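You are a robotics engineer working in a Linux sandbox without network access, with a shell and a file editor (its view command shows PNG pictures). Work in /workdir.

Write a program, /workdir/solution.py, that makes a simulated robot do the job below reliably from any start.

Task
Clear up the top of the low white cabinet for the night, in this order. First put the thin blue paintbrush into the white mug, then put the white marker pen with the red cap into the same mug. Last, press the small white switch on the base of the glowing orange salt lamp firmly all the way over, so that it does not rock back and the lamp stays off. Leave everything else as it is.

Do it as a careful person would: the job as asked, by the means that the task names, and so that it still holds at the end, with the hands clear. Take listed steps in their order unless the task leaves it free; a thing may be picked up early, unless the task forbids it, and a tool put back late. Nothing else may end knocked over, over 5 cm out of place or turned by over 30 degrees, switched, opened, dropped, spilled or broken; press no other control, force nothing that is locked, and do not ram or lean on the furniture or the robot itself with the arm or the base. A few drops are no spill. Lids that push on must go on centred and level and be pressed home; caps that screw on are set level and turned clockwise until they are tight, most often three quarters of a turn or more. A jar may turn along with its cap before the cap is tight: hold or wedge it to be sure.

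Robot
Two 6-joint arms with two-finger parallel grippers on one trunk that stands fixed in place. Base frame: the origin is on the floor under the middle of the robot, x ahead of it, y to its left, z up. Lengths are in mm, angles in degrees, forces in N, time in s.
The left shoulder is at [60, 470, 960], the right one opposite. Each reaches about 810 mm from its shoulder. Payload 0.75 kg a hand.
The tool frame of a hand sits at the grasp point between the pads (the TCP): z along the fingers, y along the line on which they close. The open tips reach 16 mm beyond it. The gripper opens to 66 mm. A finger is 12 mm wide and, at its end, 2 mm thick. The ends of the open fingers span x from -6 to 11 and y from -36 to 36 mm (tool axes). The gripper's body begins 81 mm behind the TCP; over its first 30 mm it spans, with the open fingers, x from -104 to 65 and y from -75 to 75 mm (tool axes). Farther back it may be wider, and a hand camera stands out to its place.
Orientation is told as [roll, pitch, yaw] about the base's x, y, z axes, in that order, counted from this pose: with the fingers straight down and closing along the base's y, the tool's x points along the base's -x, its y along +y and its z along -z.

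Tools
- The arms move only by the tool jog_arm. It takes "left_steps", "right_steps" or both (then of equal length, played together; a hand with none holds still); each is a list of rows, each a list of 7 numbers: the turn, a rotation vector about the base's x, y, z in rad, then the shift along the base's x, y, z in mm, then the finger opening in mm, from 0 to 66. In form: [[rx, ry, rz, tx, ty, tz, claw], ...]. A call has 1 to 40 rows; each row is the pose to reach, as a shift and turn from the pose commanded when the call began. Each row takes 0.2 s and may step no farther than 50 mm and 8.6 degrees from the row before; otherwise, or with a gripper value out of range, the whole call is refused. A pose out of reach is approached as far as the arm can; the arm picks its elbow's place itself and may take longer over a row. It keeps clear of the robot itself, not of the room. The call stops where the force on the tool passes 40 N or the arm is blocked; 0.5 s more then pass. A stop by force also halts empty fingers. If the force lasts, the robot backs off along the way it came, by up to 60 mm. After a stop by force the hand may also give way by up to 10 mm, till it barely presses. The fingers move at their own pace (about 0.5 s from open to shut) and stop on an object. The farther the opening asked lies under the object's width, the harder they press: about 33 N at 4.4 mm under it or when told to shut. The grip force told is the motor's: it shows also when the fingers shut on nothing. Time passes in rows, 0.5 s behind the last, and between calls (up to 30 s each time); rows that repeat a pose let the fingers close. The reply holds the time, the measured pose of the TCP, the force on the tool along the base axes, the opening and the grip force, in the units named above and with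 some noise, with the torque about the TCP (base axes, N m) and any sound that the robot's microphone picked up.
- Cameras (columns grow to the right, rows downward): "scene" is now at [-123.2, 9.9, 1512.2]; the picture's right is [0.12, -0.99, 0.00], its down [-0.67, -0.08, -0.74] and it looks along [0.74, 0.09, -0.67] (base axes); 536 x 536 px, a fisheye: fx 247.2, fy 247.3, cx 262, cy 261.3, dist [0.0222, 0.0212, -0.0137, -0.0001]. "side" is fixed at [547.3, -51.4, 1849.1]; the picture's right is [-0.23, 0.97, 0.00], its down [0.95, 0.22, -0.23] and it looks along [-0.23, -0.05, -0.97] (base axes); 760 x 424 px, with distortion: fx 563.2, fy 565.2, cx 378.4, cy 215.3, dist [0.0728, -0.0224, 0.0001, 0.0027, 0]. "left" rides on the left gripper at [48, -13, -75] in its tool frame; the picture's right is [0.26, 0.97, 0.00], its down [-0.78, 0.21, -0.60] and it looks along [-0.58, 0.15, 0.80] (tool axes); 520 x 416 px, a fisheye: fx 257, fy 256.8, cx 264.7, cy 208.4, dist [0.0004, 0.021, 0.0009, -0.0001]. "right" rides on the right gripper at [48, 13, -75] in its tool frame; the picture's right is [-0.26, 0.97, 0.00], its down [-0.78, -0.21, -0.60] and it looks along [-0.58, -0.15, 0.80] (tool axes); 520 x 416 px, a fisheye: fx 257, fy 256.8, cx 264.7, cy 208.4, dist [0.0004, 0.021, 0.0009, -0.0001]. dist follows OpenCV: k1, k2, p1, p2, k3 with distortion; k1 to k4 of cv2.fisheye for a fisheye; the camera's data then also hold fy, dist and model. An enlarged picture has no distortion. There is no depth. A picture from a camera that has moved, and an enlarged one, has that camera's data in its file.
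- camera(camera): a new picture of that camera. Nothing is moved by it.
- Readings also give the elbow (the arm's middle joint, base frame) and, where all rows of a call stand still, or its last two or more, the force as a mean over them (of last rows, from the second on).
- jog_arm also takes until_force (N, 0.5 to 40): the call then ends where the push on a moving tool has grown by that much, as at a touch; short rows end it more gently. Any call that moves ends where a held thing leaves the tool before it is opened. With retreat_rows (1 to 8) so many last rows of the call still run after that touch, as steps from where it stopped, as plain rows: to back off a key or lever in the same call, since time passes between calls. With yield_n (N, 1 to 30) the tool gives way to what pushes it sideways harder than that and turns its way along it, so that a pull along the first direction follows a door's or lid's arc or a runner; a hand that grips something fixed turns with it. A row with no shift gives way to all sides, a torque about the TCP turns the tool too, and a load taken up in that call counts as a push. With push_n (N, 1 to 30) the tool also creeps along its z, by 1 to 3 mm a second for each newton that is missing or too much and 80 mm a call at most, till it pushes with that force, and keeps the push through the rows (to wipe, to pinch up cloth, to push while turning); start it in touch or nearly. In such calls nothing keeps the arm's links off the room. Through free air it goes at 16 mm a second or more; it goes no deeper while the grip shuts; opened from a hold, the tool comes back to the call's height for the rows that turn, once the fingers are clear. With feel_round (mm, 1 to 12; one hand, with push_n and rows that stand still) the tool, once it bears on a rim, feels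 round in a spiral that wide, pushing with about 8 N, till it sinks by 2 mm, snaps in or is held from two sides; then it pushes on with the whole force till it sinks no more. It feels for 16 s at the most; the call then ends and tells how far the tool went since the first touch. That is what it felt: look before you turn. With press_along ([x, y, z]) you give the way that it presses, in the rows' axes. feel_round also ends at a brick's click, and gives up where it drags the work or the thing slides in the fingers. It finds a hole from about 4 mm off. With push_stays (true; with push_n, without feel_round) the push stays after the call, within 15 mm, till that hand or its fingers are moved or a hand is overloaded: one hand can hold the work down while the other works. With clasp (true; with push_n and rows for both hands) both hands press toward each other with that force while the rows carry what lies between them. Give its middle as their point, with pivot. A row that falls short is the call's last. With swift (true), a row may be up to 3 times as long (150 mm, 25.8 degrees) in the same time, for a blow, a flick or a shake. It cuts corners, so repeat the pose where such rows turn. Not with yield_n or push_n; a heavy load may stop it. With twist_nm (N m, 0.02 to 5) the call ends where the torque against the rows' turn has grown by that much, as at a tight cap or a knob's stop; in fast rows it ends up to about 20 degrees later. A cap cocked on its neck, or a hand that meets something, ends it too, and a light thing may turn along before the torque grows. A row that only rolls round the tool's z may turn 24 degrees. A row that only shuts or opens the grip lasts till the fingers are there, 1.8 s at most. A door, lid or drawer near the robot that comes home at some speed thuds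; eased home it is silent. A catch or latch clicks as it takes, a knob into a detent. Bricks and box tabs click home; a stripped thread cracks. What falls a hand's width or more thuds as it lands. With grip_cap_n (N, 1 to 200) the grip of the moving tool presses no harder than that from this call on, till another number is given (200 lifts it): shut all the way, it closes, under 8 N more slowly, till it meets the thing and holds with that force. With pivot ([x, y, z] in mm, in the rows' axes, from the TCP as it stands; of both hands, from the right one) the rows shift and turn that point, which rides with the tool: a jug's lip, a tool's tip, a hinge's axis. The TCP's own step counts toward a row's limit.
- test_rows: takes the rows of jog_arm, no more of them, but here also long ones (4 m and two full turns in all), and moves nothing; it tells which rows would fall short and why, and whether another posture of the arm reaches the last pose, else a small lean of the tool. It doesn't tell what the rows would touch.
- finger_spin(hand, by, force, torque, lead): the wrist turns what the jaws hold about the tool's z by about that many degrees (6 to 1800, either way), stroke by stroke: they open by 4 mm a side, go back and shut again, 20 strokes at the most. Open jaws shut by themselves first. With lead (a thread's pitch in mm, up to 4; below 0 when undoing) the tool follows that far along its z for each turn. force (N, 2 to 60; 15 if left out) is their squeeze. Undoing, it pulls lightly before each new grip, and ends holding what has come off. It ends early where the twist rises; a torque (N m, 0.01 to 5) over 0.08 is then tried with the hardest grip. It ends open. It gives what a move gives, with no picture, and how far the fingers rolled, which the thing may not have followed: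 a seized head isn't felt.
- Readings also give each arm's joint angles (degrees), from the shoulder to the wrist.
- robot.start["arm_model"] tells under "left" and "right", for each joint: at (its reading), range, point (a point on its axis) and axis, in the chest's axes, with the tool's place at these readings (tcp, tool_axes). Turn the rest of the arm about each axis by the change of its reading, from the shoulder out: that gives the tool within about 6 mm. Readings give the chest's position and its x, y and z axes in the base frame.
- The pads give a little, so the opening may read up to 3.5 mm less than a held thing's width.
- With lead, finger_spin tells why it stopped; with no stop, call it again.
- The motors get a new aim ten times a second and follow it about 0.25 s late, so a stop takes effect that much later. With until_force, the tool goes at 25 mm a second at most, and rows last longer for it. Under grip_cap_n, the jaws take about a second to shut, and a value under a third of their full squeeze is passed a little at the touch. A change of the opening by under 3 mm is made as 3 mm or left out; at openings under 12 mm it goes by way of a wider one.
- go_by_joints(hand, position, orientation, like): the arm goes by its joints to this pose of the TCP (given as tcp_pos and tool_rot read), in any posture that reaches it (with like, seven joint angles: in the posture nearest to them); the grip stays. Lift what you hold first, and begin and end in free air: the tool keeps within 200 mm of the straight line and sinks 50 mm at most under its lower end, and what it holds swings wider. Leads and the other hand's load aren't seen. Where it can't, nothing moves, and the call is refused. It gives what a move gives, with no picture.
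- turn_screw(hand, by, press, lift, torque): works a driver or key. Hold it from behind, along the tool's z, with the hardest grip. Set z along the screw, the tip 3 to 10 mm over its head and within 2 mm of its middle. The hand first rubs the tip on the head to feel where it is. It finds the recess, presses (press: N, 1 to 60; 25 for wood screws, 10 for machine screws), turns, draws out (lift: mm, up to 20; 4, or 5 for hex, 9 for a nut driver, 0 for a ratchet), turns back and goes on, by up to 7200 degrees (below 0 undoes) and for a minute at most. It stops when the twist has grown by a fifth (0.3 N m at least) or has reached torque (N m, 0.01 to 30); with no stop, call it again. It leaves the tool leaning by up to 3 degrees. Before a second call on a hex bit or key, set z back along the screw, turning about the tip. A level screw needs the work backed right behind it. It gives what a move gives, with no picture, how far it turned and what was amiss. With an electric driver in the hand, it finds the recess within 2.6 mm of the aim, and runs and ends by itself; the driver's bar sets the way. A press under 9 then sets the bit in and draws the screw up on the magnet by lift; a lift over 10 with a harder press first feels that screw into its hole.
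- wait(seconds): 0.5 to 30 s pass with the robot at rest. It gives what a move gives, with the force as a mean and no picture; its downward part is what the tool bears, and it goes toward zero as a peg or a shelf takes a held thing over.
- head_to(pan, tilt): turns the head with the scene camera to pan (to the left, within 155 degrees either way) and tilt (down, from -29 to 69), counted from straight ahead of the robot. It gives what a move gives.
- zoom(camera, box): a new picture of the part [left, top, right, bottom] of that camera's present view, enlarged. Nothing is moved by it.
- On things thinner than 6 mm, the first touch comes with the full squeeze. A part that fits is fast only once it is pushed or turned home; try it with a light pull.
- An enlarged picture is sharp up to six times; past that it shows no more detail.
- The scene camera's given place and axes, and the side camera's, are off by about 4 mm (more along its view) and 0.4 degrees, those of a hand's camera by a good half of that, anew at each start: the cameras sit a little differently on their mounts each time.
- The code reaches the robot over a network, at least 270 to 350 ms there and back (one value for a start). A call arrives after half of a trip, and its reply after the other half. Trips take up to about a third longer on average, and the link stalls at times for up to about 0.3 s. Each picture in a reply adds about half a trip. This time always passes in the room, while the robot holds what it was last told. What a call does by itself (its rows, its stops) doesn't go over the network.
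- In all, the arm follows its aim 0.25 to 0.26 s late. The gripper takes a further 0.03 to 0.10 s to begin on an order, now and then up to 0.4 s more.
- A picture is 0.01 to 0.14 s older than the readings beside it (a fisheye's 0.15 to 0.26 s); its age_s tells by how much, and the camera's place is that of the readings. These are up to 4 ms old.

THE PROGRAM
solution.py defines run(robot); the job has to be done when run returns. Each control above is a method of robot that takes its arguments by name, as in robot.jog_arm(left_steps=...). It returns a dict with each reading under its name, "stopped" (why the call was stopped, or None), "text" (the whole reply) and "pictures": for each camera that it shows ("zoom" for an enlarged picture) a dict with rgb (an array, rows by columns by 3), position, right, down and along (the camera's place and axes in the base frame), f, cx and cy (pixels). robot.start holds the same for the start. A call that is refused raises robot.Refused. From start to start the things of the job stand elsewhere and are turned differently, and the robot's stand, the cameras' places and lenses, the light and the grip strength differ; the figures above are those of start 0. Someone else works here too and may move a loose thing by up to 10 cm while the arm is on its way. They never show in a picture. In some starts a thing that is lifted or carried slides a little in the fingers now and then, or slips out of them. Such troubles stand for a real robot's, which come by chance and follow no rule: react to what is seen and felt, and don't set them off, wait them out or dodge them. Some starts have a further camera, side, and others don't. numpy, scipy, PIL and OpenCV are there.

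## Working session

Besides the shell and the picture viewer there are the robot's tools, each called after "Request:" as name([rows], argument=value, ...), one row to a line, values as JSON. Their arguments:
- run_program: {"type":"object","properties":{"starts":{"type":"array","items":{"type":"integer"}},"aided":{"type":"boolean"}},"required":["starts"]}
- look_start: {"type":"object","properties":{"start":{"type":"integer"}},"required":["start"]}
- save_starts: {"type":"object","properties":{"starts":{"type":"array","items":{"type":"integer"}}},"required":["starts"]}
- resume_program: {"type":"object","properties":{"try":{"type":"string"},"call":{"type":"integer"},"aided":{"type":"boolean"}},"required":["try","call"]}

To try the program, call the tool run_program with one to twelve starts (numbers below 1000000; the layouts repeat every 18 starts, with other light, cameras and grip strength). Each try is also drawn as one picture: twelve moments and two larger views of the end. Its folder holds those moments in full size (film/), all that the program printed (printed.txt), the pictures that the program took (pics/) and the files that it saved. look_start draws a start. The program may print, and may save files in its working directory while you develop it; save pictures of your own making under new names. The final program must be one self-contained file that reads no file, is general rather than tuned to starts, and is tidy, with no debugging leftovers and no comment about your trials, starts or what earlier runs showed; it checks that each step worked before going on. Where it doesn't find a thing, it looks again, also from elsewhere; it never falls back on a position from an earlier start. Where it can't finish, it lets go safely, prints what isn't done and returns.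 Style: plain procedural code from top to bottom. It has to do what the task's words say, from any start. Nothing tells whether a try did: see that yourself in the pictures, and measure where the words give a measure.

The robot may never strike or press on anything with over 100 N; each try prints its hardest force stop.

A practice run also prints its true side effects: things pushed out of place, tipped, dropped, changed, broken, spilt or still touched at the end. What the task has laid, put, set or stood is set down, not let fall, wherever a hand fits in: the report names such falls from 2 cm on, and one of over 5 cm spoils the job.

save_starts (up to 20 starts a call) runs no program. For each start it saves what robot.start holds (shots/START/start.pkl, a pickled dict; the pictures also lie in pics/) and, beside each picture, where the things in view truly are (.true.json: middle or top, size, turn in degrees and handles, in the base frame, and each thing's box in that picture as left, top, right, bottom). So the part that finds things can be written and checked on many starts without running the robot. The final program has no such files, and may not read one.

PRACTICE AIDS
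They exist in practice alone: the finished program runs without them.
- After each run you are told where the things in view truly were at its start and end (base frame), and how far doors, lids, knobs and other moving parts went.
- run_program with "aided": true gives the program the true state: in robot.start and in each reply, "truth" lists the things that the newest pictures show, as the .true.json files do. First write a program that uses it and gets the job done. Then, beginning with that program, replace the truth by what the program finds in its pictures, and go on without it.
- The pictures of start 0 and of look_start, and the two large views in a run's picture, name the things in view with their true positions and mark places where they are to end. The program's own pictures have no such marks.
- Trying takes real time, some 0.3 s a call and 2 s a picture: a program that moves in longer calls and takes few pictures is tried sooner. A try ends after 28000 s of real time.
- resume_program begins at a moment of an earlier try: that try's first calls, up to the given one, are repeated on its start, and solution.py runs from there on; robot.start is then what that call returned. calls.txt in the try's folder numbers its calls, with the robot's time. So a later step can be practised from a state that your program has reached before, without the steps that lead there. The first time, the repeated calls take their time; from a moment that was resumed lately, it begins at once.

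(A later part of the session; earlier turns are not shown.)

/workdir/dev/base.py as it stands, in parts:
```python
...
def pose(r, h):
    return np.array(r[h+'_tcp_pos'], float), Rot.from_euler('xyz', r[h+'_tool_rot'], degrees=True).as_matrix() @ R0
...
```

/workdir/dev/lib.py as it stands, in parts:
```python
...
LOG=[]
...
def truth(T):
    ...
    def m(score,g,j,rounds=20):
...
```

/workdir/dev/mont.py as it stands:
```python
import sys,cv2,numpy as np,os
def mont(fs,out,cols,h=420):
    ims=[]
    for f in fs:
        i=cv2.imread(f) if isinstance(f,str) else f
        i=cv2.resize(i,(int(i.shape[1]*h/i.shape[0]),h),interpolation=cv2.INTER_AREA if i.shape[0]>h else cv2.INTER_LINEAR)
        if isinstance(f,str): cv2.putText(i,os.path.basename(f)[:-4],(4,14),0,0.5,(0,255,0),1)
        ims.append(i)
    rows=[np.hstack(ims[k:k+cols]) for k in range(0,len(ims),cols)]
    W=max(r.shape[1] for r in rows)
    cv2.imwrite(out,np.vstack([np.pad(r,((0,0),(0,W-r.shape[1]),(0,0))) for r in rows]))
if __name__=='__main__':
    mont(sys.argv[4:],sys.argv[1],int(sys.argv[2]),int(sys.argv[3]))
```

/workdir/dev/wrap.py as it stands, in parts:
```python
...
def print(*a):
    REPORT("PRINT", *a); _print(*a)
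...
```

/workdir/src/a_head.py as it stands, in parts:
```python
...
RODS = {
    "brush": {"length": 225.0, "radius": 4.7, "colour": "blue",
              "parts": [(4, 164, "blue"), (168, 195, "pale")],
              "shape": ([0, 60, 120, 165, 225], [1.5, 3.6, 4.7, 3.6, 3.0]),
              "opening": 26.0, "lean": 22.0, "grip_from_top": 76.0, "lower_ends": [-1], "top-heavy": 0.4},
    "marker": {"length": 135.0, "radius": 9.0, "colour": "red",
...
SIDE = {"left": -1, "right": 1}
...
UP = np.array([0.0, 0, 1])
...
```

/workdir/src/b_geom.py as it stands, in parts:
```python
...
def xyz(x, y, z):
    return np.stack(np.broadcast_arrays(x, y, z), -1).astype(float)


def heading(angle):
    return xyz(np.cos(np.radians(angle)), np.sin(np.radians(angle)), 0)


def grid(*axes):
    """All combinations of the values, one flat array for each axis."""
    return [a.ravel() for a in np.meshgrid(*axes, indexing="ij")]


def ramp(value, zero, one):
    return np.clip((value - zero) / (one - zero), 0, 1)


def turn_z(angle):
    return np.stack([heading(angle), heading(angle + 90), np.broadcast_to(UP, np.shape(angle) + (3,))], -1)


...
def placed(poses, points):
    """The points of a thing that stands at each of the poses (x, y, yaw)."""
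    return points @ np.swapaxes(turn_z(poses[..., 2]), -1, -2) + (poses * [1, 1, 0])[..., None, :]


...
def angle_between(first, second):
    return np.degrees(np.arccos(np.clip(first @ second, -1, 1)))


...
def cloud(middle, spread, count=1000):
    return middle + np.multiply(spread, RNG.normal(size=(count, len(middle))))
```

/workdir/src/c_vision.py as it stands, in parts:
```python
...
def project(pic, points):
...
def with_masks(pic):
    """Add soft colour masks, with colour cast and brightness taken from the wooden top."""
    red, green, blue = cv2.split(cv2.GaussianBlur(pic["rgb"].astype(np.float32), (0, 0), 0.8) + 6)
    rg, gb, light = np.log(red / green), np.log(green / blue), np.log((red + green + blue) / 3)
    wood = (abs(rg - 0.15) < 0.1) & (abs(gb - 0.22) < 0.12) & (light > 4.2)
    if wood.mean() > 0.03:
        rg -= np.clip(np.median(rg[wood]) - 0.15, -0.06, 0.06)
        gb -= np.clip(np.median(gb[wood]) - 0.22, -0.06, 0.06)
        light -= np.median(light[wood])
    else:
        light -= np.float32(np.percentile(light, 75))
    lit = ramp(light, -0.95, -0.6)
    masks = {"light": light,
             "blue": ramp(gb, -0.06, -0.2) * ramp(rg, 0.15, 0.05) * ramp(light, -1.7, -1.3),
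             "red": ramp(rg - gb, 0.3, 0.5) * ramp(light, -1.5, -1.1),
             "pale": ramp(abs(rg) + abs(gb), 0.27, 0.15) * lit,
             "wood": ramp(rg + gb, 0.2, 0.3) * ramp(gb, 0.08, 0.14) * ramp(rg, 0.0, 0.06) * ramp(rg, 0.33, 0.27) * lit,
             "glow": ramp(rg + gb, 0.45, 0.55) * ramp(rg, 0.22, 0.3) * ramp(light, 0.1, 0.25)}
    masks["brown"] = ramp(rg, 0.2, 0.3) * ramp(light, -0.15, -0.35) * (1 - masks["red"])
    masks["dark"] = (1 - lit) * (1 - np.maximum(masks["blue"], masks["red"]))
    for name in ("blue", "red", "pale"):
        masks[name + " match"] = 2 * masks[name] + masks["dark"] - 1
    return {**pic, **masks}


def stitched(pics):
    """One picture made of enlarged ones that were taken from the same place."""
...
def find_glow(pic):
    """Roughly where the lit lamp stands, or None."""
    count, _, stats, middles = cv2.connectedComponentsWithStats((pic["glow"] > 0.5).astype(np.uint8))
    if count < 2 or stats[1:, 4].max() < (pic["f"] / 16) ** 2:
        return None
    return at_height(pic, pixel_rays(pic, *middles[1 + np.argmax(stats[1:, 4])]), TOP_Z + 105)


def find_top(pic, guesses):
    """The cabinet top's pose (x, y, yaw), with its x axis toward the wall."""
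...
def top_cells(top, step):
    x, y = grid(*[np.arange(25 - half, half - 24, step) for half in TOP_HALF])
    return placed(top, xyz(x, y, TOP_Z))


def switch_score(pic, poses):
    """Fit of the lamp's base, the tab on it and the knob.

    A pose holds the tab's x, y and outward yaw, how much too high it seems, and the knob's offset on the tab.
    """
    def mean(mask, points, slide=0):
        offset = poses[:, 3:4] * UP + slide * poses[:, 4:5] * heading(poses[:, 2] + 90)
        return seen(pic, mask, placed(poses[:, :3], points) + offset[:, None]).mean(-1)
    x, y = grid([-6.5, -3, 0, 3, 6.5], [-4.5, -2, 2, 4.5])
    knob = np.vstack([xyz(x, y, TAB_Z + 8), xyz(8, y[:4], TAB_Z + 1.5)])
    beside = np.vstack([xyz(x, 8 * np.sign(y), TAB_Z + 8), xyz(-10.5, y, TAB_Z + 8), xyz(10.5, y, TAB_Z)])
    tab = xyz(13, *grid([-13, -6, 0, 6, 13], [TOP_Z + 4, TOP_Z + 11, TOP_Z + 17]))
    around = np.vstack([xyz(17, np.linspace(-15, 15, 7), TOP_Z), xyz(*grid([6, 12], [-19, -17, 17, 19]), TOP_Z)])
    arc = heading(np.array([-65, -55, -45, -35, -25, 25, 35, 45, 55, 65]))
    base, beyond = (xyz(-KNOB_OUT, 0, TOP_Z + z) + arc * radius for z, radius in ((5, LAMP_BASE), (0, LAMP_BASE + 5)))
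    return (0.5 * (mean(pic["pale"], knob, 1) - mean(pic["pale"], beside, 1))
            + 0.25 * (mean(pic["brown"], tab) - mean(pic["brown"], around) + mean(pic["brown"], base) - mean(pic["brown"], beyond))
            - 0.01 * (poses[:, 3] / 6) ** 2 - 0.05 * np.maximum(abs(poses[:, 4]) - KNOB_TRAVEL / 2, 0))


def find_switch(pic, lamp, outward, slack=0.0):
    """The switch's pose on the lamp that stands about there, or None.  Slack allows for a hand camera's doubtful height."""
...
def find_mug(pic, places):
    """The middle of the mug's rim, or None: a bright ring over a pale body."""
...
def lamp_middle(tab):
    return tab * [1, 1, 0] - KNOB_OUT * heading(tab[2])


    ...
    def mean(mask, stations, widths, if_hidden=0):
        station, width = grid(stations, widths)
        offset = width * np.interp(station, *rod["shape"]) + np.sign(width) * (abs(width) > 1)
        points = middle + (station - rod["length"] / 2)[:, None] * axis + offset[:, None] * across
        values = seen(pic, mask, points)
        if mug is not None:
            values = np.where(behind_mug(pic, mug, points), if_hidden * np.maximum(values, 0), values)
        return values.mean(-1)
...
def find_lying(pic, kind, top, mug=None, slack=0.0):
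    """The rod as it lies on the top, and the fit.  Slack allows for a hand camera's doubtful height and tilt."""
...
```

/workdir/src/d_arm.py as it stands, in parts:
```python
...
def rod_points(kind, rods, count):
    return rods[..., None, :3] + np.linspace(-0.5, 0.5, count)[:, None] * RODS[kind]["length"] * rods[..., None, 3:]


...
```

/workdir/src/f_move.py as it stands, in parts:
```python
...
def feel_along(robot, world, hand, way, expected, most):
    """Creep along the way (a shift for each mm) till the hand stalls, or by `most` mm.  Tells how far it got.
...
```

```bash
cd /workdir && cut -c1-220 runs/015_start23/log.txt | grep -v -e truth -e survey -e "mug fit" -e path -e '  feel' -e '  move' | sed 's/  */ /g' | tail -n +3
```

```text
[11 p5 26s] travel [ -3.02 6.7 -15.2 ]
[23 p5 39s] feel height -3.613426791989802 [536.6 16.2 756.2]
[26 p5 42s] press [-0. -0. -1.] 2 1 moved [ 0.4 -0.4 0.6] z 786.4 t 1.1 [2.2, -2.2, -5.9] None
[26 p5 42s] clock: 42.5
left_tcp_pos: [535.1, 19.5, 786.4]
left_tool_rot: [0.2, -44.9, 0.0]
left_contact_force: [2.2, -2.2, -5.9]
left_wrist_torque: [0.13, 0.13, 0.2]
left_gripper_width: 24.4
left_grip_force: 0.0
left_joint angles: [53.5, 60.4, 0.0, 55.0, -51.0, 47.1, 83.8]
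left_elbow: [232.9, 237.0, 1056.1]
right_tcp_pos: [216.7, -451.3, 1093.1]
right_tool_rot: [0.9, -0.5, 0.1]
right_contact_force: [3.1, 0.5, 0.5]
right_wrist_torque: [-0.06, 0.02, 0.0]
right_gripper_width: 65.9
right_grip_force: 0.1
right_joint angles: [5.8, -38.1, 0.0, 116.6, 0.8, 100.9, 5.9]
right_elbow: [-77.0, -483.9, 1233.0]
left joints allow a turn about the tool's z of: [260.0, -90.0]
chest position: [-0.0, -0.1, 959.9]
chest axes: [[1.0, 0.0, 0.0], [0.0, 1.0, 0.0], [0.0, 0.0, 1.0]]
head pan, tilt: [1.5, 48.1]
[27 p5 44s] press [-0. -0. -1.] 2 1 moved [ 0.6 -0.2 1. ] z 787.4 t 1.1 [3.9, -4.8, -4.4] None
[28 p5 45s] after [ 0.38 -0.5 28. ] [1.4, -1.4, -3.3]
[32 p5 51s] press [-0. -0. -1.] 2 5 moved [ -0.8 1.4 -14.7] z 771.0 t 1.9 [-13.9, 17.7, 7.9] None
[33 p5 53s] press [-0. -0. -1.] 2 5 moved [ -0.5 0.4 -12.6] z 758.4 t 1.9 [-14.6, 18.4, 7.4] None
[34 p5 54s] after [-0.52 1.1 -1.4 ] [-12.2, 17.3, 8.2]
[37 p5 60s] press [-0. -0. -1.] 4 10 moved [ 3.7 -3.9 -1.8] z 783.0 t 2.8 [-8.9, 12.2, 6.7] None
[38 p5 63s] press [-0. -0. -1.] 4 10 moved [ 0. -0.1 -26.9] z 756.1 t 2.9 [-15.2, 18.7, 12.7] None
[39 p5 64s] after [ 3.38 -4. -3.9 ] [-13.7, 15.9, 12.0]
[43 p5 72s] press [-0. -0. -1.] 1 15 moved [ 3. -4.3 4.9] z 788.8 t 3.9 [-6.5, 8.6, 3.3] None
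[44 p5 76s] press [-0. -0. -1.] 1 15 moved [ 0.5 -0.6 -15.8] z 773.0 t 3.9 [-14.7, 18.6, 7.7] None
[45 p5 78s] after [ 4.18 -4.8 13.2 ] [-13.2, 16.9, 7.7]
[47 p5 81s] press [ 0. -1. 0.] 3 5 moved [ 2.9 -18.2 27.1] z 807.1 t 1.9 [-16.7, 23.7, 5.5] None
[48 p5 83s] press [0. 1. 0.] 3 5 moved [ -5.7 15.9 -27.4] z 779.7 t 1.9 [17.1, -25.5, -10.9] None
[49 p5 85s] press [-1. 0. 0.] 3 5 moved [-8.7 2.9 1. ] z 780.7 t 1.8 [17.4, -24.4, -10.6] None
[50 p5 92s] travel [ 0.5 -8.5 21.4]
[64 p5 108s] feel height -18.042833873172228 [398.4 418.1 741.9]
[67 p5 112s] press [-0. -0. -1.] 2 1 moved [0. 0.1 0.4] z 784.6 t 1.1 [6.9, -2.8, -10.7] None
[67 p5 112s] clock: 111.7
left_tcp_pos: [401.6, 420.2, 784.6]
left_tool_rot: [-0.1, -0.4, -0.3]
left_contact_force: [6.9, -2.8, -10.7]
left_wrist_torque: [0.0, -0.45, -0.08]
left_gripper_width: 24.4
left_grip_force: 0.0
left_joint angles: [8.3, 20.2, 0.0, 121.8, 0.1, 37.6, 7.9]
left_elbow: [218.0, 447.0, 1220.9]
right_tcp_pos: [216.2, -451.3, 1093.1]
right_tool_rot: [0.8, -0.6, 0.1]
right_contact_force: [0.3, 0.2, 0.5]
right_wrist_torque: [0.02, 0.0, 0.01]
right_gripper_width: 65.9
right_grip_force: 0.0
right_joint angles: [5.9, -38.3, 0.0, 116.7, 0.8, 100.9, 5.9]
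right_elbow: [-78.0, -483.9, 1231.9]
left joints allow a turn about the tool's z of: [180.0, -160.0]
chest position: [-0.0, -0.1, 959.9]
chest axes: [[1.0, 0.0, 0.0], [0.0, 1.0, 0.0], [0.0, 0.0, 1.0]]
head pan, tilt: [1.5, 48.1]
[68 p5 113s] press [-0. -0. -1.] 2 1 moved [0. 0. 0.1] z 784.7 t 1.1 [6.9, -2.1, -7.9] None
[69 p5 114s] after [ 1.6 0.2 25.2] [7.0, -0.7, -7.3]
[73 p5 120s] press [-0. -0. -1.] 2 5 moved [-0.4 0.5 -4.7] z 778.1 t 1.9 [-1.7, 0.0, 7.1] None
[74 p5 122s] press [-0. -0. -1.] 2 5 moved [ 0.1 -0.2 -4. ] z 774.1 t 1.9 [-0.6, 0.3, 6.7] None
[75 p5 124s] after [-1.4 -0.5 13.9] [-2.0, -0.8, 6.9]
[81 p5 133s] press [-0. -0. -1.] 4 10 moved [ 6.3 -0.1 -3.6] z 781.1 t 2.9 [4.0, -1.5, 6.7] None
[82 p5 136s] press [-0. -0. -1.] 4 10 moved [ -0.9 0.3 -17.8] z 763.3 t 2.9 [0.7, -0.2, 5.6] None
[83 p5 137s] after [4.8 0.1 3. ] [-1.1, -1.0, 7.3]
[86 p5 144s] press [-0. -0. -1.] 1 15 moved [-0.3 -1.1 -6.2] z 778.6 t 3.9 [-7.5, 1.1, 6.6] None
[87 p5 148s] press [-0. -0. -1.] 1 15 moved [ 1.3 -0.6 -5.4] z 773.2 t 3.8 [-5.8, 1.8, 5.7] None
[88 p5 149s] after [ 2.8 -2.1 13.1] [-6.2, 1.2, 7.2]
[90 p5 153s] press [ 0. -1. 0.] 3 5 moved [ 1.4 -7.1 2.3] z 809.4 t 1.9 [-2.0, 1.9, -8.9] None
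[91 p5 155s] press [0. 1. 0.] 3 5 moved [1.6 5.5 0.2] z 809.6 t 1.8 [4.7, -2.6, -7.5] None
[92 p5 156s] press [-1. 0. 0.] 3 5 moved [-5.3 1. 1.5] z 811.1 t 1.9 [15.2, -2.0, -7.0] None
```

```bash
cd /workdir && cat runs/014_start2/pics/017_left.json | head -50 | tr -d ' \n'; echo
cat >> dev/lib.py <<'E'
def load(path):
    j=json.load(open(path[:-4]+'.json')); p={k:(np.array(v) if isinstance(v,list) else v) for k,v in j.items()}
    p['rgb']=cv2.imread(path)[...,::-1].copy(); return p
E
```

```text
{"position":[462.4,36.9,812.5],"right":[0.1519,0.9816,-0.1155],"down":[0.0823,0.104,0.9912],"along":[0.985,-0.16,-0.065],"f":257.0,"cx":264.7,"cy":208.4,"fy":256.8,"dist":[0.0004,0.021,0.0009,-0.0001],"model":"fisheye","age_s":0.198}
```

```bash
cd /workdir && cat > dev/t5.py <<'E'
exec(open('/workdir/dev/lib.py').read())
import re
def seqs():
    out=[]
    for d in sorted(glob.glob('runs/01[234]*')):
        L=open(d+'/log.txt').read()
        if 'switch plan' not in L: continue
        tabs=[np.array(m.split(),float) for m in re.findall(r'switch \[([^\]]*)\]',L)]
        fs=sorted(glob.glob(d+'/pics/*_left.png')+glob.glob(d+'/pics/*_right.png'))
        ps=[]
        for f in fs:
            p=load(f)
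            if np.linalg.norm(p['position'][:2]-tabs[0][:2])<170 and p['position'][2]<900 and abs(p['along'][2])<0.4: ps.append((f,p))
        out.append((d,tabs[0],ps))
    return out
def model_pts(pose):
    pts=[xyz(-80,0,740)+70*heading(np.arange(-70,71,7)), xyz(13,np.linspace(-15,15,7),740),xyz(13,np.linspace(-15,15,7),760)]
    k=xyz(*grid([-8,8],[-6,6],[760,768]))+[0,pose[4],0]
    P=np.vstack(pts+[k])
    if len(pose)>5: return on_switch(pose[None],P)[0]
    return placed(pose[:3],P)+pose[3]*UP
if __name__=='__main__':
    ims=[]
    for d,tab,ps in seqs():
        print(d,tab)
        for f,p in ps[:6]:
            p=with_masks(p); LOG.clear(); find_switch(p,lamp_middle(tab[:3]),tab[2],1.0); pose,fit=LOG[-1][1:3]
            rel=(p['position']-pose[:3]*[1,1,0]-pose[3]*UP)@turn_z(pose[2])
            print('   ',f[-13:],pose,fit,'cam',rel)
            if d[-7:] in ('start23','start19') and '014' in d:
                im=cv2.resize(np.ascontiguousarray(p['rgb'][...,::-1]),None,fx=3,fy=3,interpolation=cv2.INTER_CUBIC)
                q=project(p,model_pts(pose))*3+1
                for u,v in q: cv2.circle(im,(int(round(u)),int(round(v))),2,(0,255,0),-1)
                c=q.mean(0).astype(int); ims.append(im[max(c[1]-150,0):max(c[1]-150,0)+330,max(c[0]-360,0):max(c[0]-360,0)+720])
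    mont(ims[:2]+ims[3:5]+ims[6:10],'v/a.png',2,330)
E
python3 dev/t5.py
```

```text
runs/012_start0 [463.5  23.7 180.1   0.   -5. ]
    /188_left.png [471.6  18.7 178.3  -5.9  -4.6] 0.87 cam [118.6  20.3 844.2]
    /190_left.png [472.8  20.7 177.6  -5.1  -3.8] 0.81 cam [111.1  14.5 825.3]
    /200_left.png [466.7  19.2 178.   -2.7  -5. ] 0.37 cam [ 91.    9.8 797.2]
    /212_left.png [470.2  19.  178.   -1.    4.9] 0.9 cam [ 95.   27.9 793.2]
runs/013_start1 [569.6  25.1 179.6   0.   -4.2]
    /191_left.png [576.8  25.7 178.   -0.6  -3.8] 0.86 cam [133.7  16.1 834.5]
    /197_left.png [578.8  26.6 177.9  -1.7  -3.6] 0.83 cam [113.6  14.1 825.2]
    /207_left.png [578.6  26.5 177.2  -3.2  -4.1] 0.4 cam [ 96.1  12.6 800.9]
    /217_left.png [580.1  26.8 176.6   0.3   2.5] 0.91 cam [ 97.7  25.6 795.6]
    /226_left.png [581.2  26.9 177.2  -3.    2.1] 0.96 cam [124.9  17.9 835.3]
    /232_left.png [579.6  26.6 177.8  -1.3   1.2] 0.96 cam [111.4  11.4 820.7]
runs/013_start2 [586.9  20.2 180.5   0.   -4.8]
    066_right.png [575.3  24.  177.9  -2.9  -5. ] 0.86 cam [111.7  71.7 841.3]
    070_right.png [573.4  22.9 177.5  -1.4  -5. ] 0.84 cam [107.5  61.7 816.1]
    /199_left.png [579.   16.2 180.1  -2.9  -5. ] 0.86 cam [131.3  -0.9 839.9]
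    /201_left.png [579.3  17.5 179.   -3.8  -4.9] 0.79 cam [111.7  15.3 824.5]
    /210_left.png [579.8  20.9 177.   -6.5  -3.2] 0.42 cam [ 96.4  20.2 804.8]
    /215_left.png [578.9  19.3 179.   -6.7  -4.8] 0.43 cam [ 96.9  15.5 804.9]
runs/013_start3 [416.2 -35.2 180.1   0.   -5. ]
    194_right.png [428.2 -20.2 178.8   2.1  -4.1] 0.9 cam [137.7  11.2 837.8]
    198_right.png [427.8 -21.5 179.7  -0.2  -3.1] 0.84 cam [110.3 -18.1 828.8]
    207_right.png [432.2 -19.5 177.2  -5.4   1.9] 0.46 cam [102.4  -9.4 807.4]
    219_right.png [424.6 -25.4 180.    2.4   5. ] 0.88 cam [ 98.7   4.5 799.9]
runs/013_start9 [455.5 135.5 226.2   0.   -4.8]
    247_right.png [467.  126.4 221.6 -10.2  -3.5] 0.79 cam [129.4  -9.  846.1]
    250_right.png [470.5 127.5 222.1 -10.4  -3.9] 0.76 cam [113.1 -15.2 826.2]
    260_right.png [472.1 128.7 222.8 -11.6  -4.4] 0.41 cam [ 97.2 -16.8 804.5]
    273_right.png [470.9 128.7 221.2  -6.7   4.8] 0.83 cam [ 99.5   6.7 799.6]
runs/014_start19 [554.6  21.7 180.1   0.   -4.3]
    /014_left.png [578.4  24.5 178.8   1.1  -4.9] 0.87 cam [150.3  -2.2 832. ]
    /020_left.png [582.   26.8 177.   -0.6  -2.6] 0.85 cam [119.6   0.1 821.4]
    /026_left.png [585.   30.2 175.5  -6.5   1. ] 0.63 cam [105.7   1.1 817.9]
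    /032_left.png [586.2  28.8 175.8  -8.9   0. ] 0.67 cam [103.9  -2.9 815.6]
    /042_left.png [583.4  28.4 176.5  -2.6  -0.6] 0.56 cam [ 97.7   2.2 796.1]
    /052_left.png [582.   28.2 176.5  -3.4  -2.3] 0.61 cam [ 87.7   7.3 799.1]
runs/014_start2 [586.1  20.4 179.8   0.   -4.6]
    /015_left.png [576.6  18.4 176.5  -3.    1. ] 0.78 cam [121.6 -19.7 832.9]
    /017_left.png [577.4  17.4 178.1  -3.2  -0.3] 0.74 cam [115.5 -15.8 815.7]
    /029_left.png [577.5  14.4 181.   -5.2  -3.9] 0.46 cam [ 97.6 -17.6 795.1]
    /036_left.png [581.9  19.  177.1  -5.8  -1. ] 0.5 cam [ 96.8  -0.9 796.4]
runs/014_start21 [420.9 -28.9 180.5   0.   -4.6]
    014_right.png [424.3 -20.1 179.    1.8  -4.6] 0.9 cam [127.    4.7 839.1]
    020_right.png [423.3 -21.8 180.7   1.7  -5. ] 0.85 cam [112.8 -18.1 827.2]
    033_right.png [423.6 -21.3 180.5   0.4  -4.3] 0.44 cam [ 97.9 -15.1 802. ]
runs/014_start23 [575.   18.8 179.8   0.   -4.6]
    /015_left.png [564.5  21.5 180.9  -4.5  -5. ] 0.8 cam [120.  -19.5 831.7]
    /021_left.png [564.3  22.6 181.8  -3.6  -4.9] 0.78 cam [116.4 -15.1 811.8]
    /035_left.png [567.4  21.9 180.9  -9.3   0.3] 0.43 cam [106.5  -9.6 796.8]
    /046_left.png [570.8  23.5 179.9  -8.8  -3.8] 0.46 cam [ 84.1  -7.6 797.1]
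    /072_left.png [566.7  23.2 179.7  -2.5   5. ] 0.88 cam [ 95.3   9.8 785.6]
runs/014_start27 [461.6 147.3 226.7   0.   -5. ]
    /015_left.png [463.9 129.5 222.9  -5.4  -5. ] 0.93 cam [109.1  -3.2 845.6]
    /017_left.png [463.1 132.1 221.6  -3.7  -5. ] 0.95 cam [113.4  12.2 823.1]
    /030_left.png [464.1 133.8 222.1  -4.2  -5. ] 0.76 cam [102.3   5.9 802.3]
    /043_left.png [462.2 134.8 220.5  -9.   -5. ] 0.71 cam [ 83.2   9.5 809. ]
    /066_left.png [460.  128.7 219.3  -0.6   4.9] 0.94 cam [ 91.4  22.9 796.9]
runs/014_start31 [ 517.8 -230.3  181.9    0.    -5. ]
    015_right.png [ 522.9 -233.9  179.7   -4.9   -4.7] 0.89 cam [132.6 -11.  844.6]
    017_right.png [ 522.6 -233.8  179.8   -4.1   -5. ] 0.79 cam [113.1 -13.1 820.5]
    028_right.png [ 526.4 -234.8  180.9   -7.8   -4.4] 0.5 cam [100.1 -18.4 801.7]
    038_right.png [ 526.4 -229.4  176.3  -10.8    1.9] 0.52 cam [ 85.2  -7.7 806.5]
    062_right.png [ 523.5 -233.4  179.2   -2.5    4.1] 0.92 cam [ 97.7   2.9 796.9]
```

View /workdir/v/a.png

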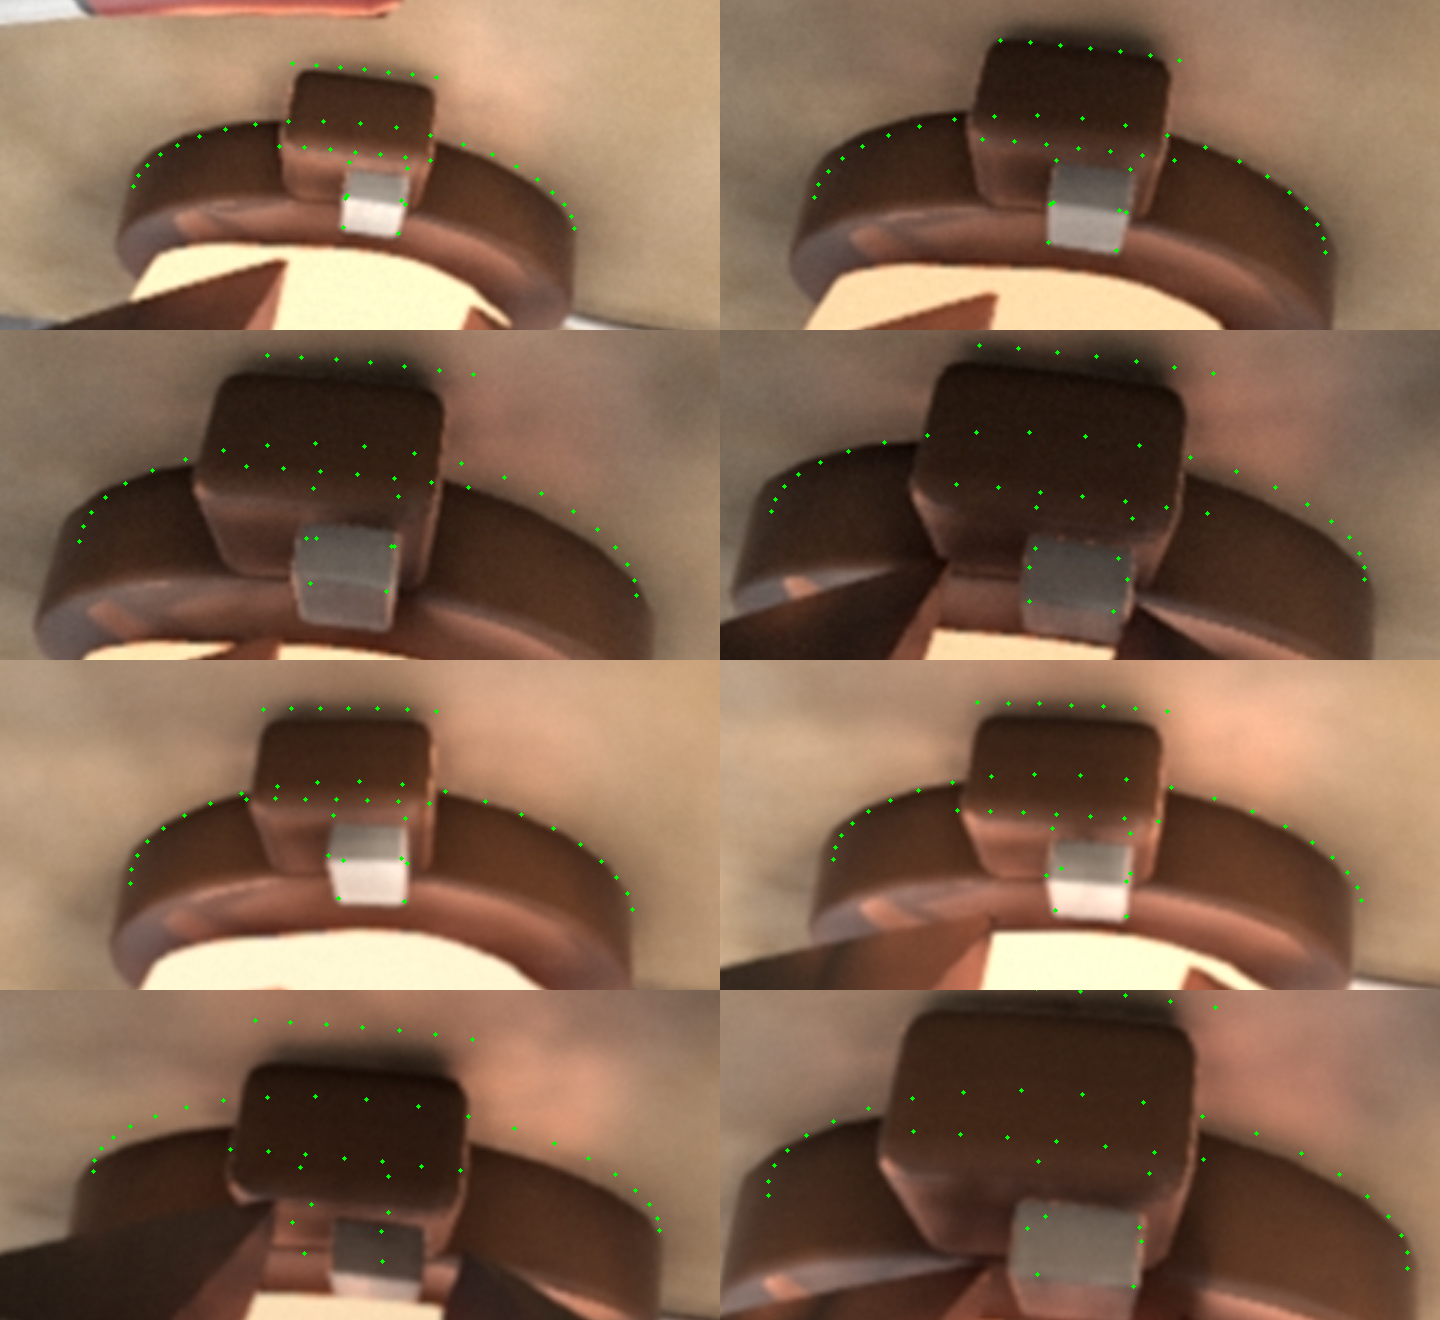

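```bash
cd /workdir && python3 - <<'E'
def sub(f,a,b):
    s=open(f).read(); assert s.count(a)==1,(f,a,s.count(a)); open(f,'w').write(s.replace(a,b))
sub('src/c_vision.py','''             "pale": ramp(abs(rg) + abs(gb), 0.27, 0.15) * lit,
''','''             "pale": ramp(abs(rg) + abs(gb), 0.27, 0.15) * lit,
             "grey": ramp(abs(rg) + abs(gb), 0.4, 0.15),
''')
sub('src/c_vision.py','mean(pic["pale"], knob, 1) - mean(pic["pale"], beside, 1)','mean(pic["grey"], knob, 1) - mean(pic["grey"], beside, 1)')
E
python3 dev/t5.py; cat > dev/t6.py <<'E'
exec(open('/workdir/dev/lib.py').read())
for s in range(18):
    T,pics=pickle.load(open(f'data/survey{s}.pkl','rb')); tr=truth(T)
    pic=with_masks(stitched(pics[1:4])); LOG.clear()
    find_switch(pic,find_glow(pic),tr['top'][2]+180); pose,fit=LOG[-1][1:3]
    print(s,pose[:3]-tr['tab'],round(pose[4],1),fit)
E
python3 dev/t6.py
```

```text
runs/012_start0 [463.5  23.7 180.1   0.   -5. ]
    /188_left.png [468.   18.2 177.3  -3.6  -4.6] 0.91 cam [114.6  21.6 841.9]
    /190_left.png [470.8  19.1 178.7  -3.9  -4.9] 0.87 cam [109.3  10.7 824.1]
    /200_left.png [470.   20.4 177.9  -5.3  -5. ] 0.52 cam [ 94.2  11.3 799.8]
    /212_left.png [468.6  18.4 178.2  -0.4   4.9] 0.84 cam [ 93.6  26.9 792.6]
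runs/013_start1 [569.6  25.1 179.6   0.   -4.2]
    /191_left.png [577.2  25.5 178.2  -0.1  -4. ] 0.88 cam [134.1  15.6 834. ]
    /197_left.png [579.1  26.4 178.1  -1.2  -3.9] 0.88 cam [113.9  13.5 824.7]
    /207_left.png [578.7  26.5 177.2  -3.2  -3.3] 0.53 cam [ 96.2  12.6 800.9]
    /217_left.png [578.   26.  177.    1.2   2.3] 0.82 cam [ 95.9  24.1 794.7]
    /226_left.png [580.7  26.8 177.2  -2.5   2. ] 0.96 cam [124.4  17.8 834.8]
    /232_left.png [579.3  26.5 177.9  -0.8   1.2] 0.97 cam [111.   11.1 820.2]
runs/013_start2 [586.9  20.2 180.5   0.   -4.8]
    066_right.png [575.4  24.1 177.9  -3.1  -5. ] 0.83 cam [111.8  71.8 841.5]
    070_right.png [572.6  22.3 177.6  -1.1  -5. ] 0.82 cam [106.8  60.9 815.8]
    /199_left.png [578.1  16.1 179.9  -2.3  -5. ] 0.89 cam [130.4  -0.6 839.3]
    /201_left.png [576.8  17.  179.5  -2.3  -5. ] 0.85 cam [109.4  13.7 823. ]
    /210_left.png [579.5  20.7 177.   -5.6  -3.4] 0.54 cam [ 96.1  19.9 803.9]
    /215_left.png [579.6  24.6 175.3  -2.9   0.9] 0.55 cam [ 96.1  26.9 801.1]
runs/013_start3 [416.2 -35.2 180.1   0.   -5. ]
    194_right.png [426.2 -20.1 178.7   3.3  -3.7] 0.92 cam [135.7  11.6 836.6]
    198_right.png [427.2 -21.7 179.9   0.3  -3.6] 0.89 cam [109.7 -18.7 828.3]
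    207_right.png [431.5 -19.1 177.4  -6.    1.9] 0.6 cam [101.6  -9.4 808. ]
    219_right.png [419.2 -25.8 179.4   4.2   4.6] 0.85 cam [ 93.2   5.  798.1]
runs/013_start9 [455.5 135.5 226.2   0.   -4.8]
    247_right.png [466.4 125.8 221.7  -9.   -3.6] 0.81 cam [128.5  -9.3 844.9]
    250_right.png [470.5 127.4 221.9  -9.6  -4.2] 0.82 cam [113.1 -15.  825.4]
    260_right.png [472.3 129.2 222.3 -12.2  -4.1] 0.56 cam [ 97.9 -15.7 805.1]
    273_right.png [468.5 126.  218.5  -5.2   4.5] 0.81 cam [ 95.5  10.6 798.1]
runs/014_start19 [554.6  21.7 180.1   0.   -4.3]
    /014_left.png [578.6  24.9 178.1   1.8  -4.4] 0.89 cam [150.4   0.1 831.3]
    /020_left.png [578.9  26.  178.5   1.   -3.5] 0.88 cam [116.4  -3.9 819.8]
    /026_left.png [579.8  24.8 179.5   0.3  -4.6] 0.74 cam [100.4 -11.7 811.1]
    /032_left.png [579.   26.7 178.4  -0.3  -2.6] 0.68 cam [ 96.5  -9.9 807. ]
    /042_left.png [580.8  27.  176.9  -1.3  -1.7] 0.63 cam [ 95.1   0.  794.8]
    /052_left.png [580.4  26.8 176.8   1.3  -3.3] 0.66 cam [ 86.2   5.4 794.4]
runs/014_start2 [586.1  20.4 179.8   0.   -4.6]
    /015_left.png [576.6  18.5 176.5  -2.8   1.1] 0.82 cam [121.6 -19.6 832.7]
    /017_left.png [576.3  17.6 177.8  -2.4  -0.5] 0.82 cam [114.6 -15.  814.9]
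    /029_left.png [576.2  15.4 180.4  -4.4  -3.4] 0.61 cam [ 96.5 -15.5 794.3]
    /036_left.png [577.2  18.5 177.4  -1.9  -2.3] 0.65 cam [ 92.2  -2.2 792.5]
runs/014_start21 [420.9 -28.9 180.5   0.   -4.6]
    014_right.png [423.3 -20.  179.2   2.7  -3.9] 0.94 cam [125.9   4.4 838.2]
    020_right.png [422.6 -21.6 180.8   2.4  -4.9] 0.9 cam [112.1 -18.  826.5]
    033_right.png [427.2 -19.9 178.5  -5.1  -1.9] 0.58 cam [101.9 -10.2 807.5]
runs/014_start23 [575.   18.8 179.8   0.   -4.6]
    /015_left.png [565.4  21.4 180.9  -4.1  -5. ] 0.85 cam [120.9 -19.7 831.3]
    /021_left.png [569.8  22.4 181.3  -4.9  -5. ] 0.82 cam [122.1 -14.4 813.1]
    /035_left.png [558.3  22.6 183.2  -2.   -4.9] 0.5 cam [ 96.9 -12.7 789.5]
    /046_left.png [569.7  22.2 181.   -7.9  -4.1] 0.65 cam [ 82.8 -10.6 796.2]
    /072_left.png [565.3  22.9 179.4  -2.    5. ] 0.8 cam [ 93.8  10.  785.1]
runs/014_start27 [461.6 147.3 226.7   0.   -5. ]
    /015_left.png [463.6 129.2 222.8  -5.1  -5. ] 0.93 cam [108.7  -3.1 845.3]
    /017_left.png [462.9 132.  221.7  -3.6  -5. ] 0.95 cam [113.2  12.  823. ]
    /030_left.png [462.6 131.9 221.7  -2.9  -5. ] 0.83 cam [ 99.8   6.1 801. ]
    /043_left.png [460.6 132.1 220.2  -4.1  -4.8] 0.73 cam [ 80.1   8.9 804.1]
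    /066_left.png [459.1 126.9 219.8  -0.1   4.6] 0.75 cam [ 89.7  21.2 796.4]
runs/014_start31 [ 517.8 -230.3  181.9    0.    -5. ]
    015_right.png [ 523.  -234.1  179.5   -3.8   -4.8] 0.91 cam [132.7 -10.9 843.5]
    017_right.png [ 525.4 -234.3  180.7   -4.7   -5. ] 0.86 cam [115.7 -15.4 821.1]
    028_right.png [ 525.2 -234.3  180.6   -3.5   -4.5] 0.61 cam [ 99.  -17.3 797.4]
    038_right.png [ 526.5 -230.4  177.8   -8.6    0.2] 0.61 cam [ 85.1 -11.  804.3]
    062_right.png [ 521.3 -232.7  178.3   -1.6    4.8] 0.9 cam [ 95.4   5.1 796. ]
0 [-9.6  3.9 -0.5] -4.6 0.91
1 [-2.   4.5  0.1] -4.9 0.92
2 [16.1  0.2 -0.3] -4.9 0.93
3 [-3.2 -5.5  0.2] -4.9 0.94
4 [-4.7  0.2  0.6] -5.0 0.92
5 [ 2.4 -0.8  0.5] -4.9 0.92
6 [2.8 0.8 0.5] -4.5 0.93
7 [ 5.9  6.  -0.3] -4.5 0.92
8 [-6.4 -3.2 -0.1] -4.9 0.92
9 [-3.6  0.8  1.5] -4.7 0.86
10 [-0.9 -2.1 -0.5] -4.8 0.88
11 [ 3.   4.7 -0.2] -4.9 0.93
12 [3.9 5.4 0.2] -4.9 0.93
13 [-1.2 -2.   2. ] -4.7 0.89
14 [ 3.2  4.8 -0.1] -4.5 0.93
15 [14.9  2.9  0.3] -4.9 0.94
16 [ 3.8 -3.1  0.5] -4.4 0.96
17 [-1.8 -2.5  0.2] -4.8 0.92
```

View /workdir/v/a.png

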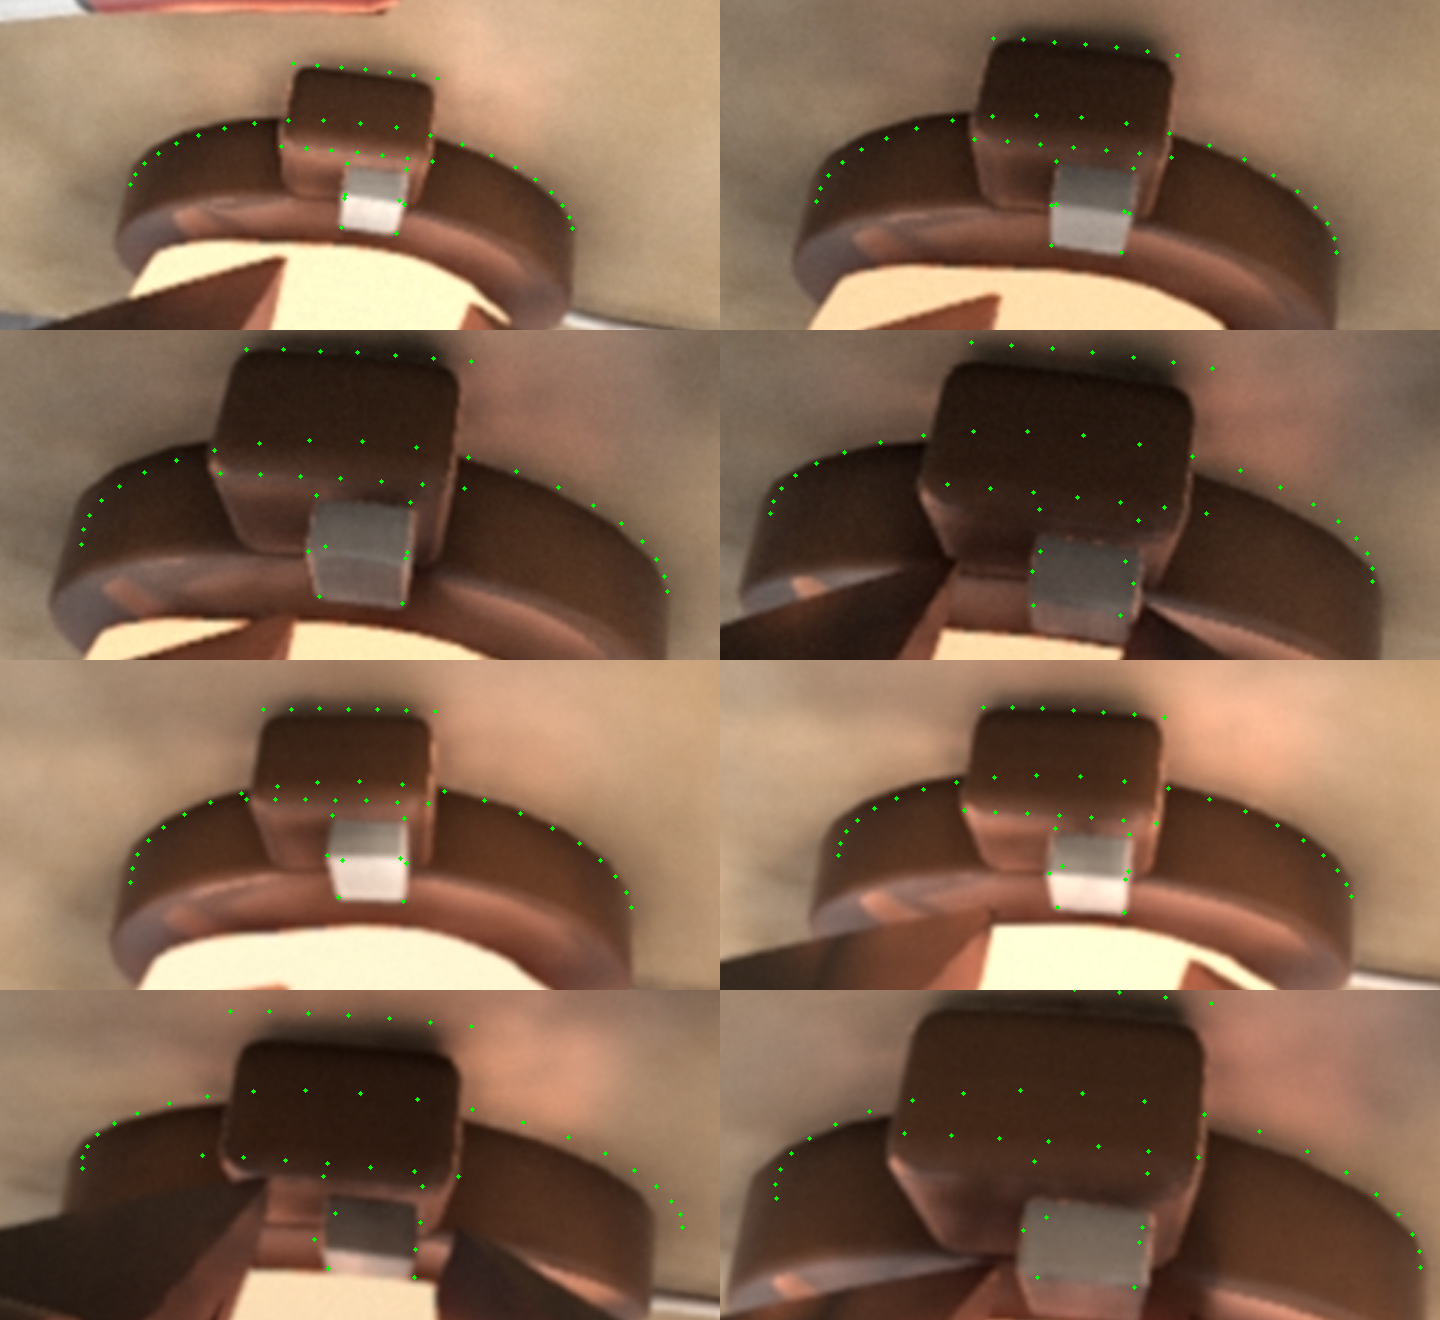

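```bash
cd /workdir && ls shots | tr '\n' ' '; cat > dev/t7.py <<'E'
exec(open('/workdir/dev/lib.py').read())
for s in range(18):
    T,pics=pickle.load(open(f'data/survey{s}.pkl','rb')); tr=truth(T)
    if not os.path.exists(f'shots/{s}/start.pkl'): continue
    st=pickle.load(open(f'shots/{s}/start.pkl','rb'))
    out=[]
    for hand in SIDE:
        pic=with_masks(st['pictures'][hand])
        for kind in RODS:
            r,fit=find_lying(pic,kind,tr['top'],None,1.0)
            px=project(pic,rod_points(kind,tr[kind],2)); vis=((px>0)&(px<[520,416])).all()
            out.append('%s %s %s %.2f %s'%(hand[0],kind[0],'V' if vis else '-',fit,None if r is None else '%3d/%3d'%(np.linalg.norm(r[:2]-tr[kind][:2]),angle_between(r[3:],tr[kind][3:]))))
    print(s,' | '.join(out))
E
python3 dev/t7.py
```

```text
0 1 10 11 12 13 14 15 16 17 2 3 4 5 6 7 8 9 0 l b V 0.15  21/  1 | l m V 0.67  27/  5 | r b V 0.18  73/  2 | r m V 0.63  13/  3
1 l b V 0.11 138/  5 | l m V 0.00 None | r b - 0.35  22/  2 | r m V 0.12  11/  0
2 l b - 0.00 None | l m - 0.00 None | r b - 0.00 None | r m V 0.66   6/  1
3 l b V 0.73   6/  4 | l m V 0.66   3/  6 | r b - 0.42  65/176 | r m V 0.67  21/  5
4 l b V 0.53  12/  3 | l m V 0.58   8/  1 | r b V 0.27  24/178 | r m V 0.64   6/  1
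5 l b V 0.08  15/  2 | l m V 0.15  32/  2 | r b - 0.18  35/  3 | r m V 0.72  11/  2
6 l b V 0.17  30/177 | l m V 0.67  24/  1 | r b V 0.29  53/172 | r m V 0.64   0/  3
7 l b V 0.56  29/  6 | l m V 0.74  18/  4 | r b - 0.38  16/  1 | r m V 0.70  13/  1
8 l b V 0.23  81/  0 | l m - 0.00 None | r b - 0.31  51/171 | r m V 0.72  14/  5
9 l b V 0.75   9/  1 | l m V 0.11 108/ 84 | r b - 0.50   7/  5 | r m V 0.60  28/  2
10 l b V 0.58  10/  0 | l m V 0.62   5/  2 | r b - 0.27  59/  2 | r m V 0.75  11/  2
11 l b V 0.28  17/175 | l m V 0.36  23/  7 | r b - 0.25  22/  8 | r m V 0.67  15/  5
12 l b V 0.58   6/  2 | l m V 0.73  17/  2 | r b V 0.46  88/  0 | r m V 0.74  25/  3
13 l b V 0.48  31/  5 | l m - 0.00 None | r b V 0.27  12/  1 | r m V 0.51  13/  0
14 l b V 0.09 242/132 | l m V 0.34  16/  5 | r b V 0.24  35/179 | r m V 0.66  30/  1
15 l b V 0.42  48/  0 | l m V 0.60  41/  6 | r b - 0.16  32/175 | r m V 0.71  22/  3
16 l b V 0.04  56/  5 | l m V 0.00 None | r b V 0.00 None | r m V 0.49  18/  3
17 l b V 0.56   4/  1 | l m V 0.31   7/  6 | r b V 0.48  43/  6 | r m V 0.72  25/  1
```

```bash
cd /workdir && grep -h "mug fit" runs/01[23]*/log.txt | awk '{printf "%s ",$NF}'; echo; cat > dev/t8.py <<'E'
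exec(open('/workdir/dev/lib.py').read())
ims=[]
for f in sorted(glob.glob('runs/013_start2/m*_survey.pkl')):
    pic=with_masks(pickle.load(open(f,'rb')))
    top=find_top(pic,cloud([636,0,0],[20,20,2],500)); LOG.clear()
    ms=[find_mug(pic,top_cells(top,3)) for k in range(3)]
    cells=top_cells(top,3); find_mug(pic,cells[np.linalg.norm((cells-ms[0])[:,:2],axis=1)>30])
    print(f,ms[0],[l[1] for l in LOG])
    u,v=project(pic,ms[0]).astype(int); im=np.ascontiguousarray(pic['rgb'][v-90:v+80,u-80:u+90,::-1]); ims.append(im)
mont(ims[:8],'v/a.png',4,340)
E
python3 dev/t8.py
```

```text
1.0 1.0 0.96 0.98 0.98 0.97 0.62 0.93 0.88 0.55 0.88 0.87 1.0 1.0 1.0 1.0 0.79 0.94 0.88 0.92 0.71 0.87 0.87 0.87 0.87 0.87 1.0 1.0 1.0 1.0 0.83 0.97 0.83 0.84 0.57 0.83 0.86 0.86 1.0 1.0 1.0 0.96 0.77 0.91 0.85 0.91 0.68 0.68 0.77 0.57 0.61 0.72 1.0 1.0 1.0 1.0 0.81 0.96 0.94 0.95 0.72 0.76 0.76 1.0 1.0 1.0 0.64 0.92 0.85 0.86 0.92 0.86 0.5 0.85 0.84 
runs/013_start2/m009_survey.pkl [ 607.7 -232.8  835. ] [np.float32(1.0), np.float32(1.0), np.float32(1.0), np.float32(0.47)]
runs/013_start2/m050_survey.pkl [ 590.5 -234.2  835. ] [np.float32(1.0), np.float32(1.0), np.float32(1.0), np.float32(0.47)]
runs/013_start2/m110_survey.pkl [ 592.8 -229.8  835. ] [np.float32(0.91), np.float32(0.91), np.float32(0.91), np.float32(0.48)]
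runs/013_start2/m167_survey.pkl [ 588.4 -225.7  835. ] [np.float32(0.74), np.float32(0.72), np.float32(0.75), np.float32(0.48)]
runs/013_start2/m190_survey.pkl [ 600.1 -236.4  835. ] [np.float32(0.76), np.float32(0.66), np.float32(0.77), np.float32(0.47)]
runs/013_start2/m219_survey.pkl [ 603.3 -235.3  835. ] [np.float32(0.63), np.float32(0.72), np.float32(0.75), np.float32(0.47)]
runs/013_start2/m244_survey.pkl [ 601.3 -235.8  835. ] [np.float32(0.69), np.float32(0.75), np.float32(0.74), np.float32(0.48)]
runs/013_start2/m274_survey.pkl [ 602.5 -236.8  835. ] [np.float32(0.76), np.float32(0.55), np.float32(0.72), np.float32(0.47)]
```

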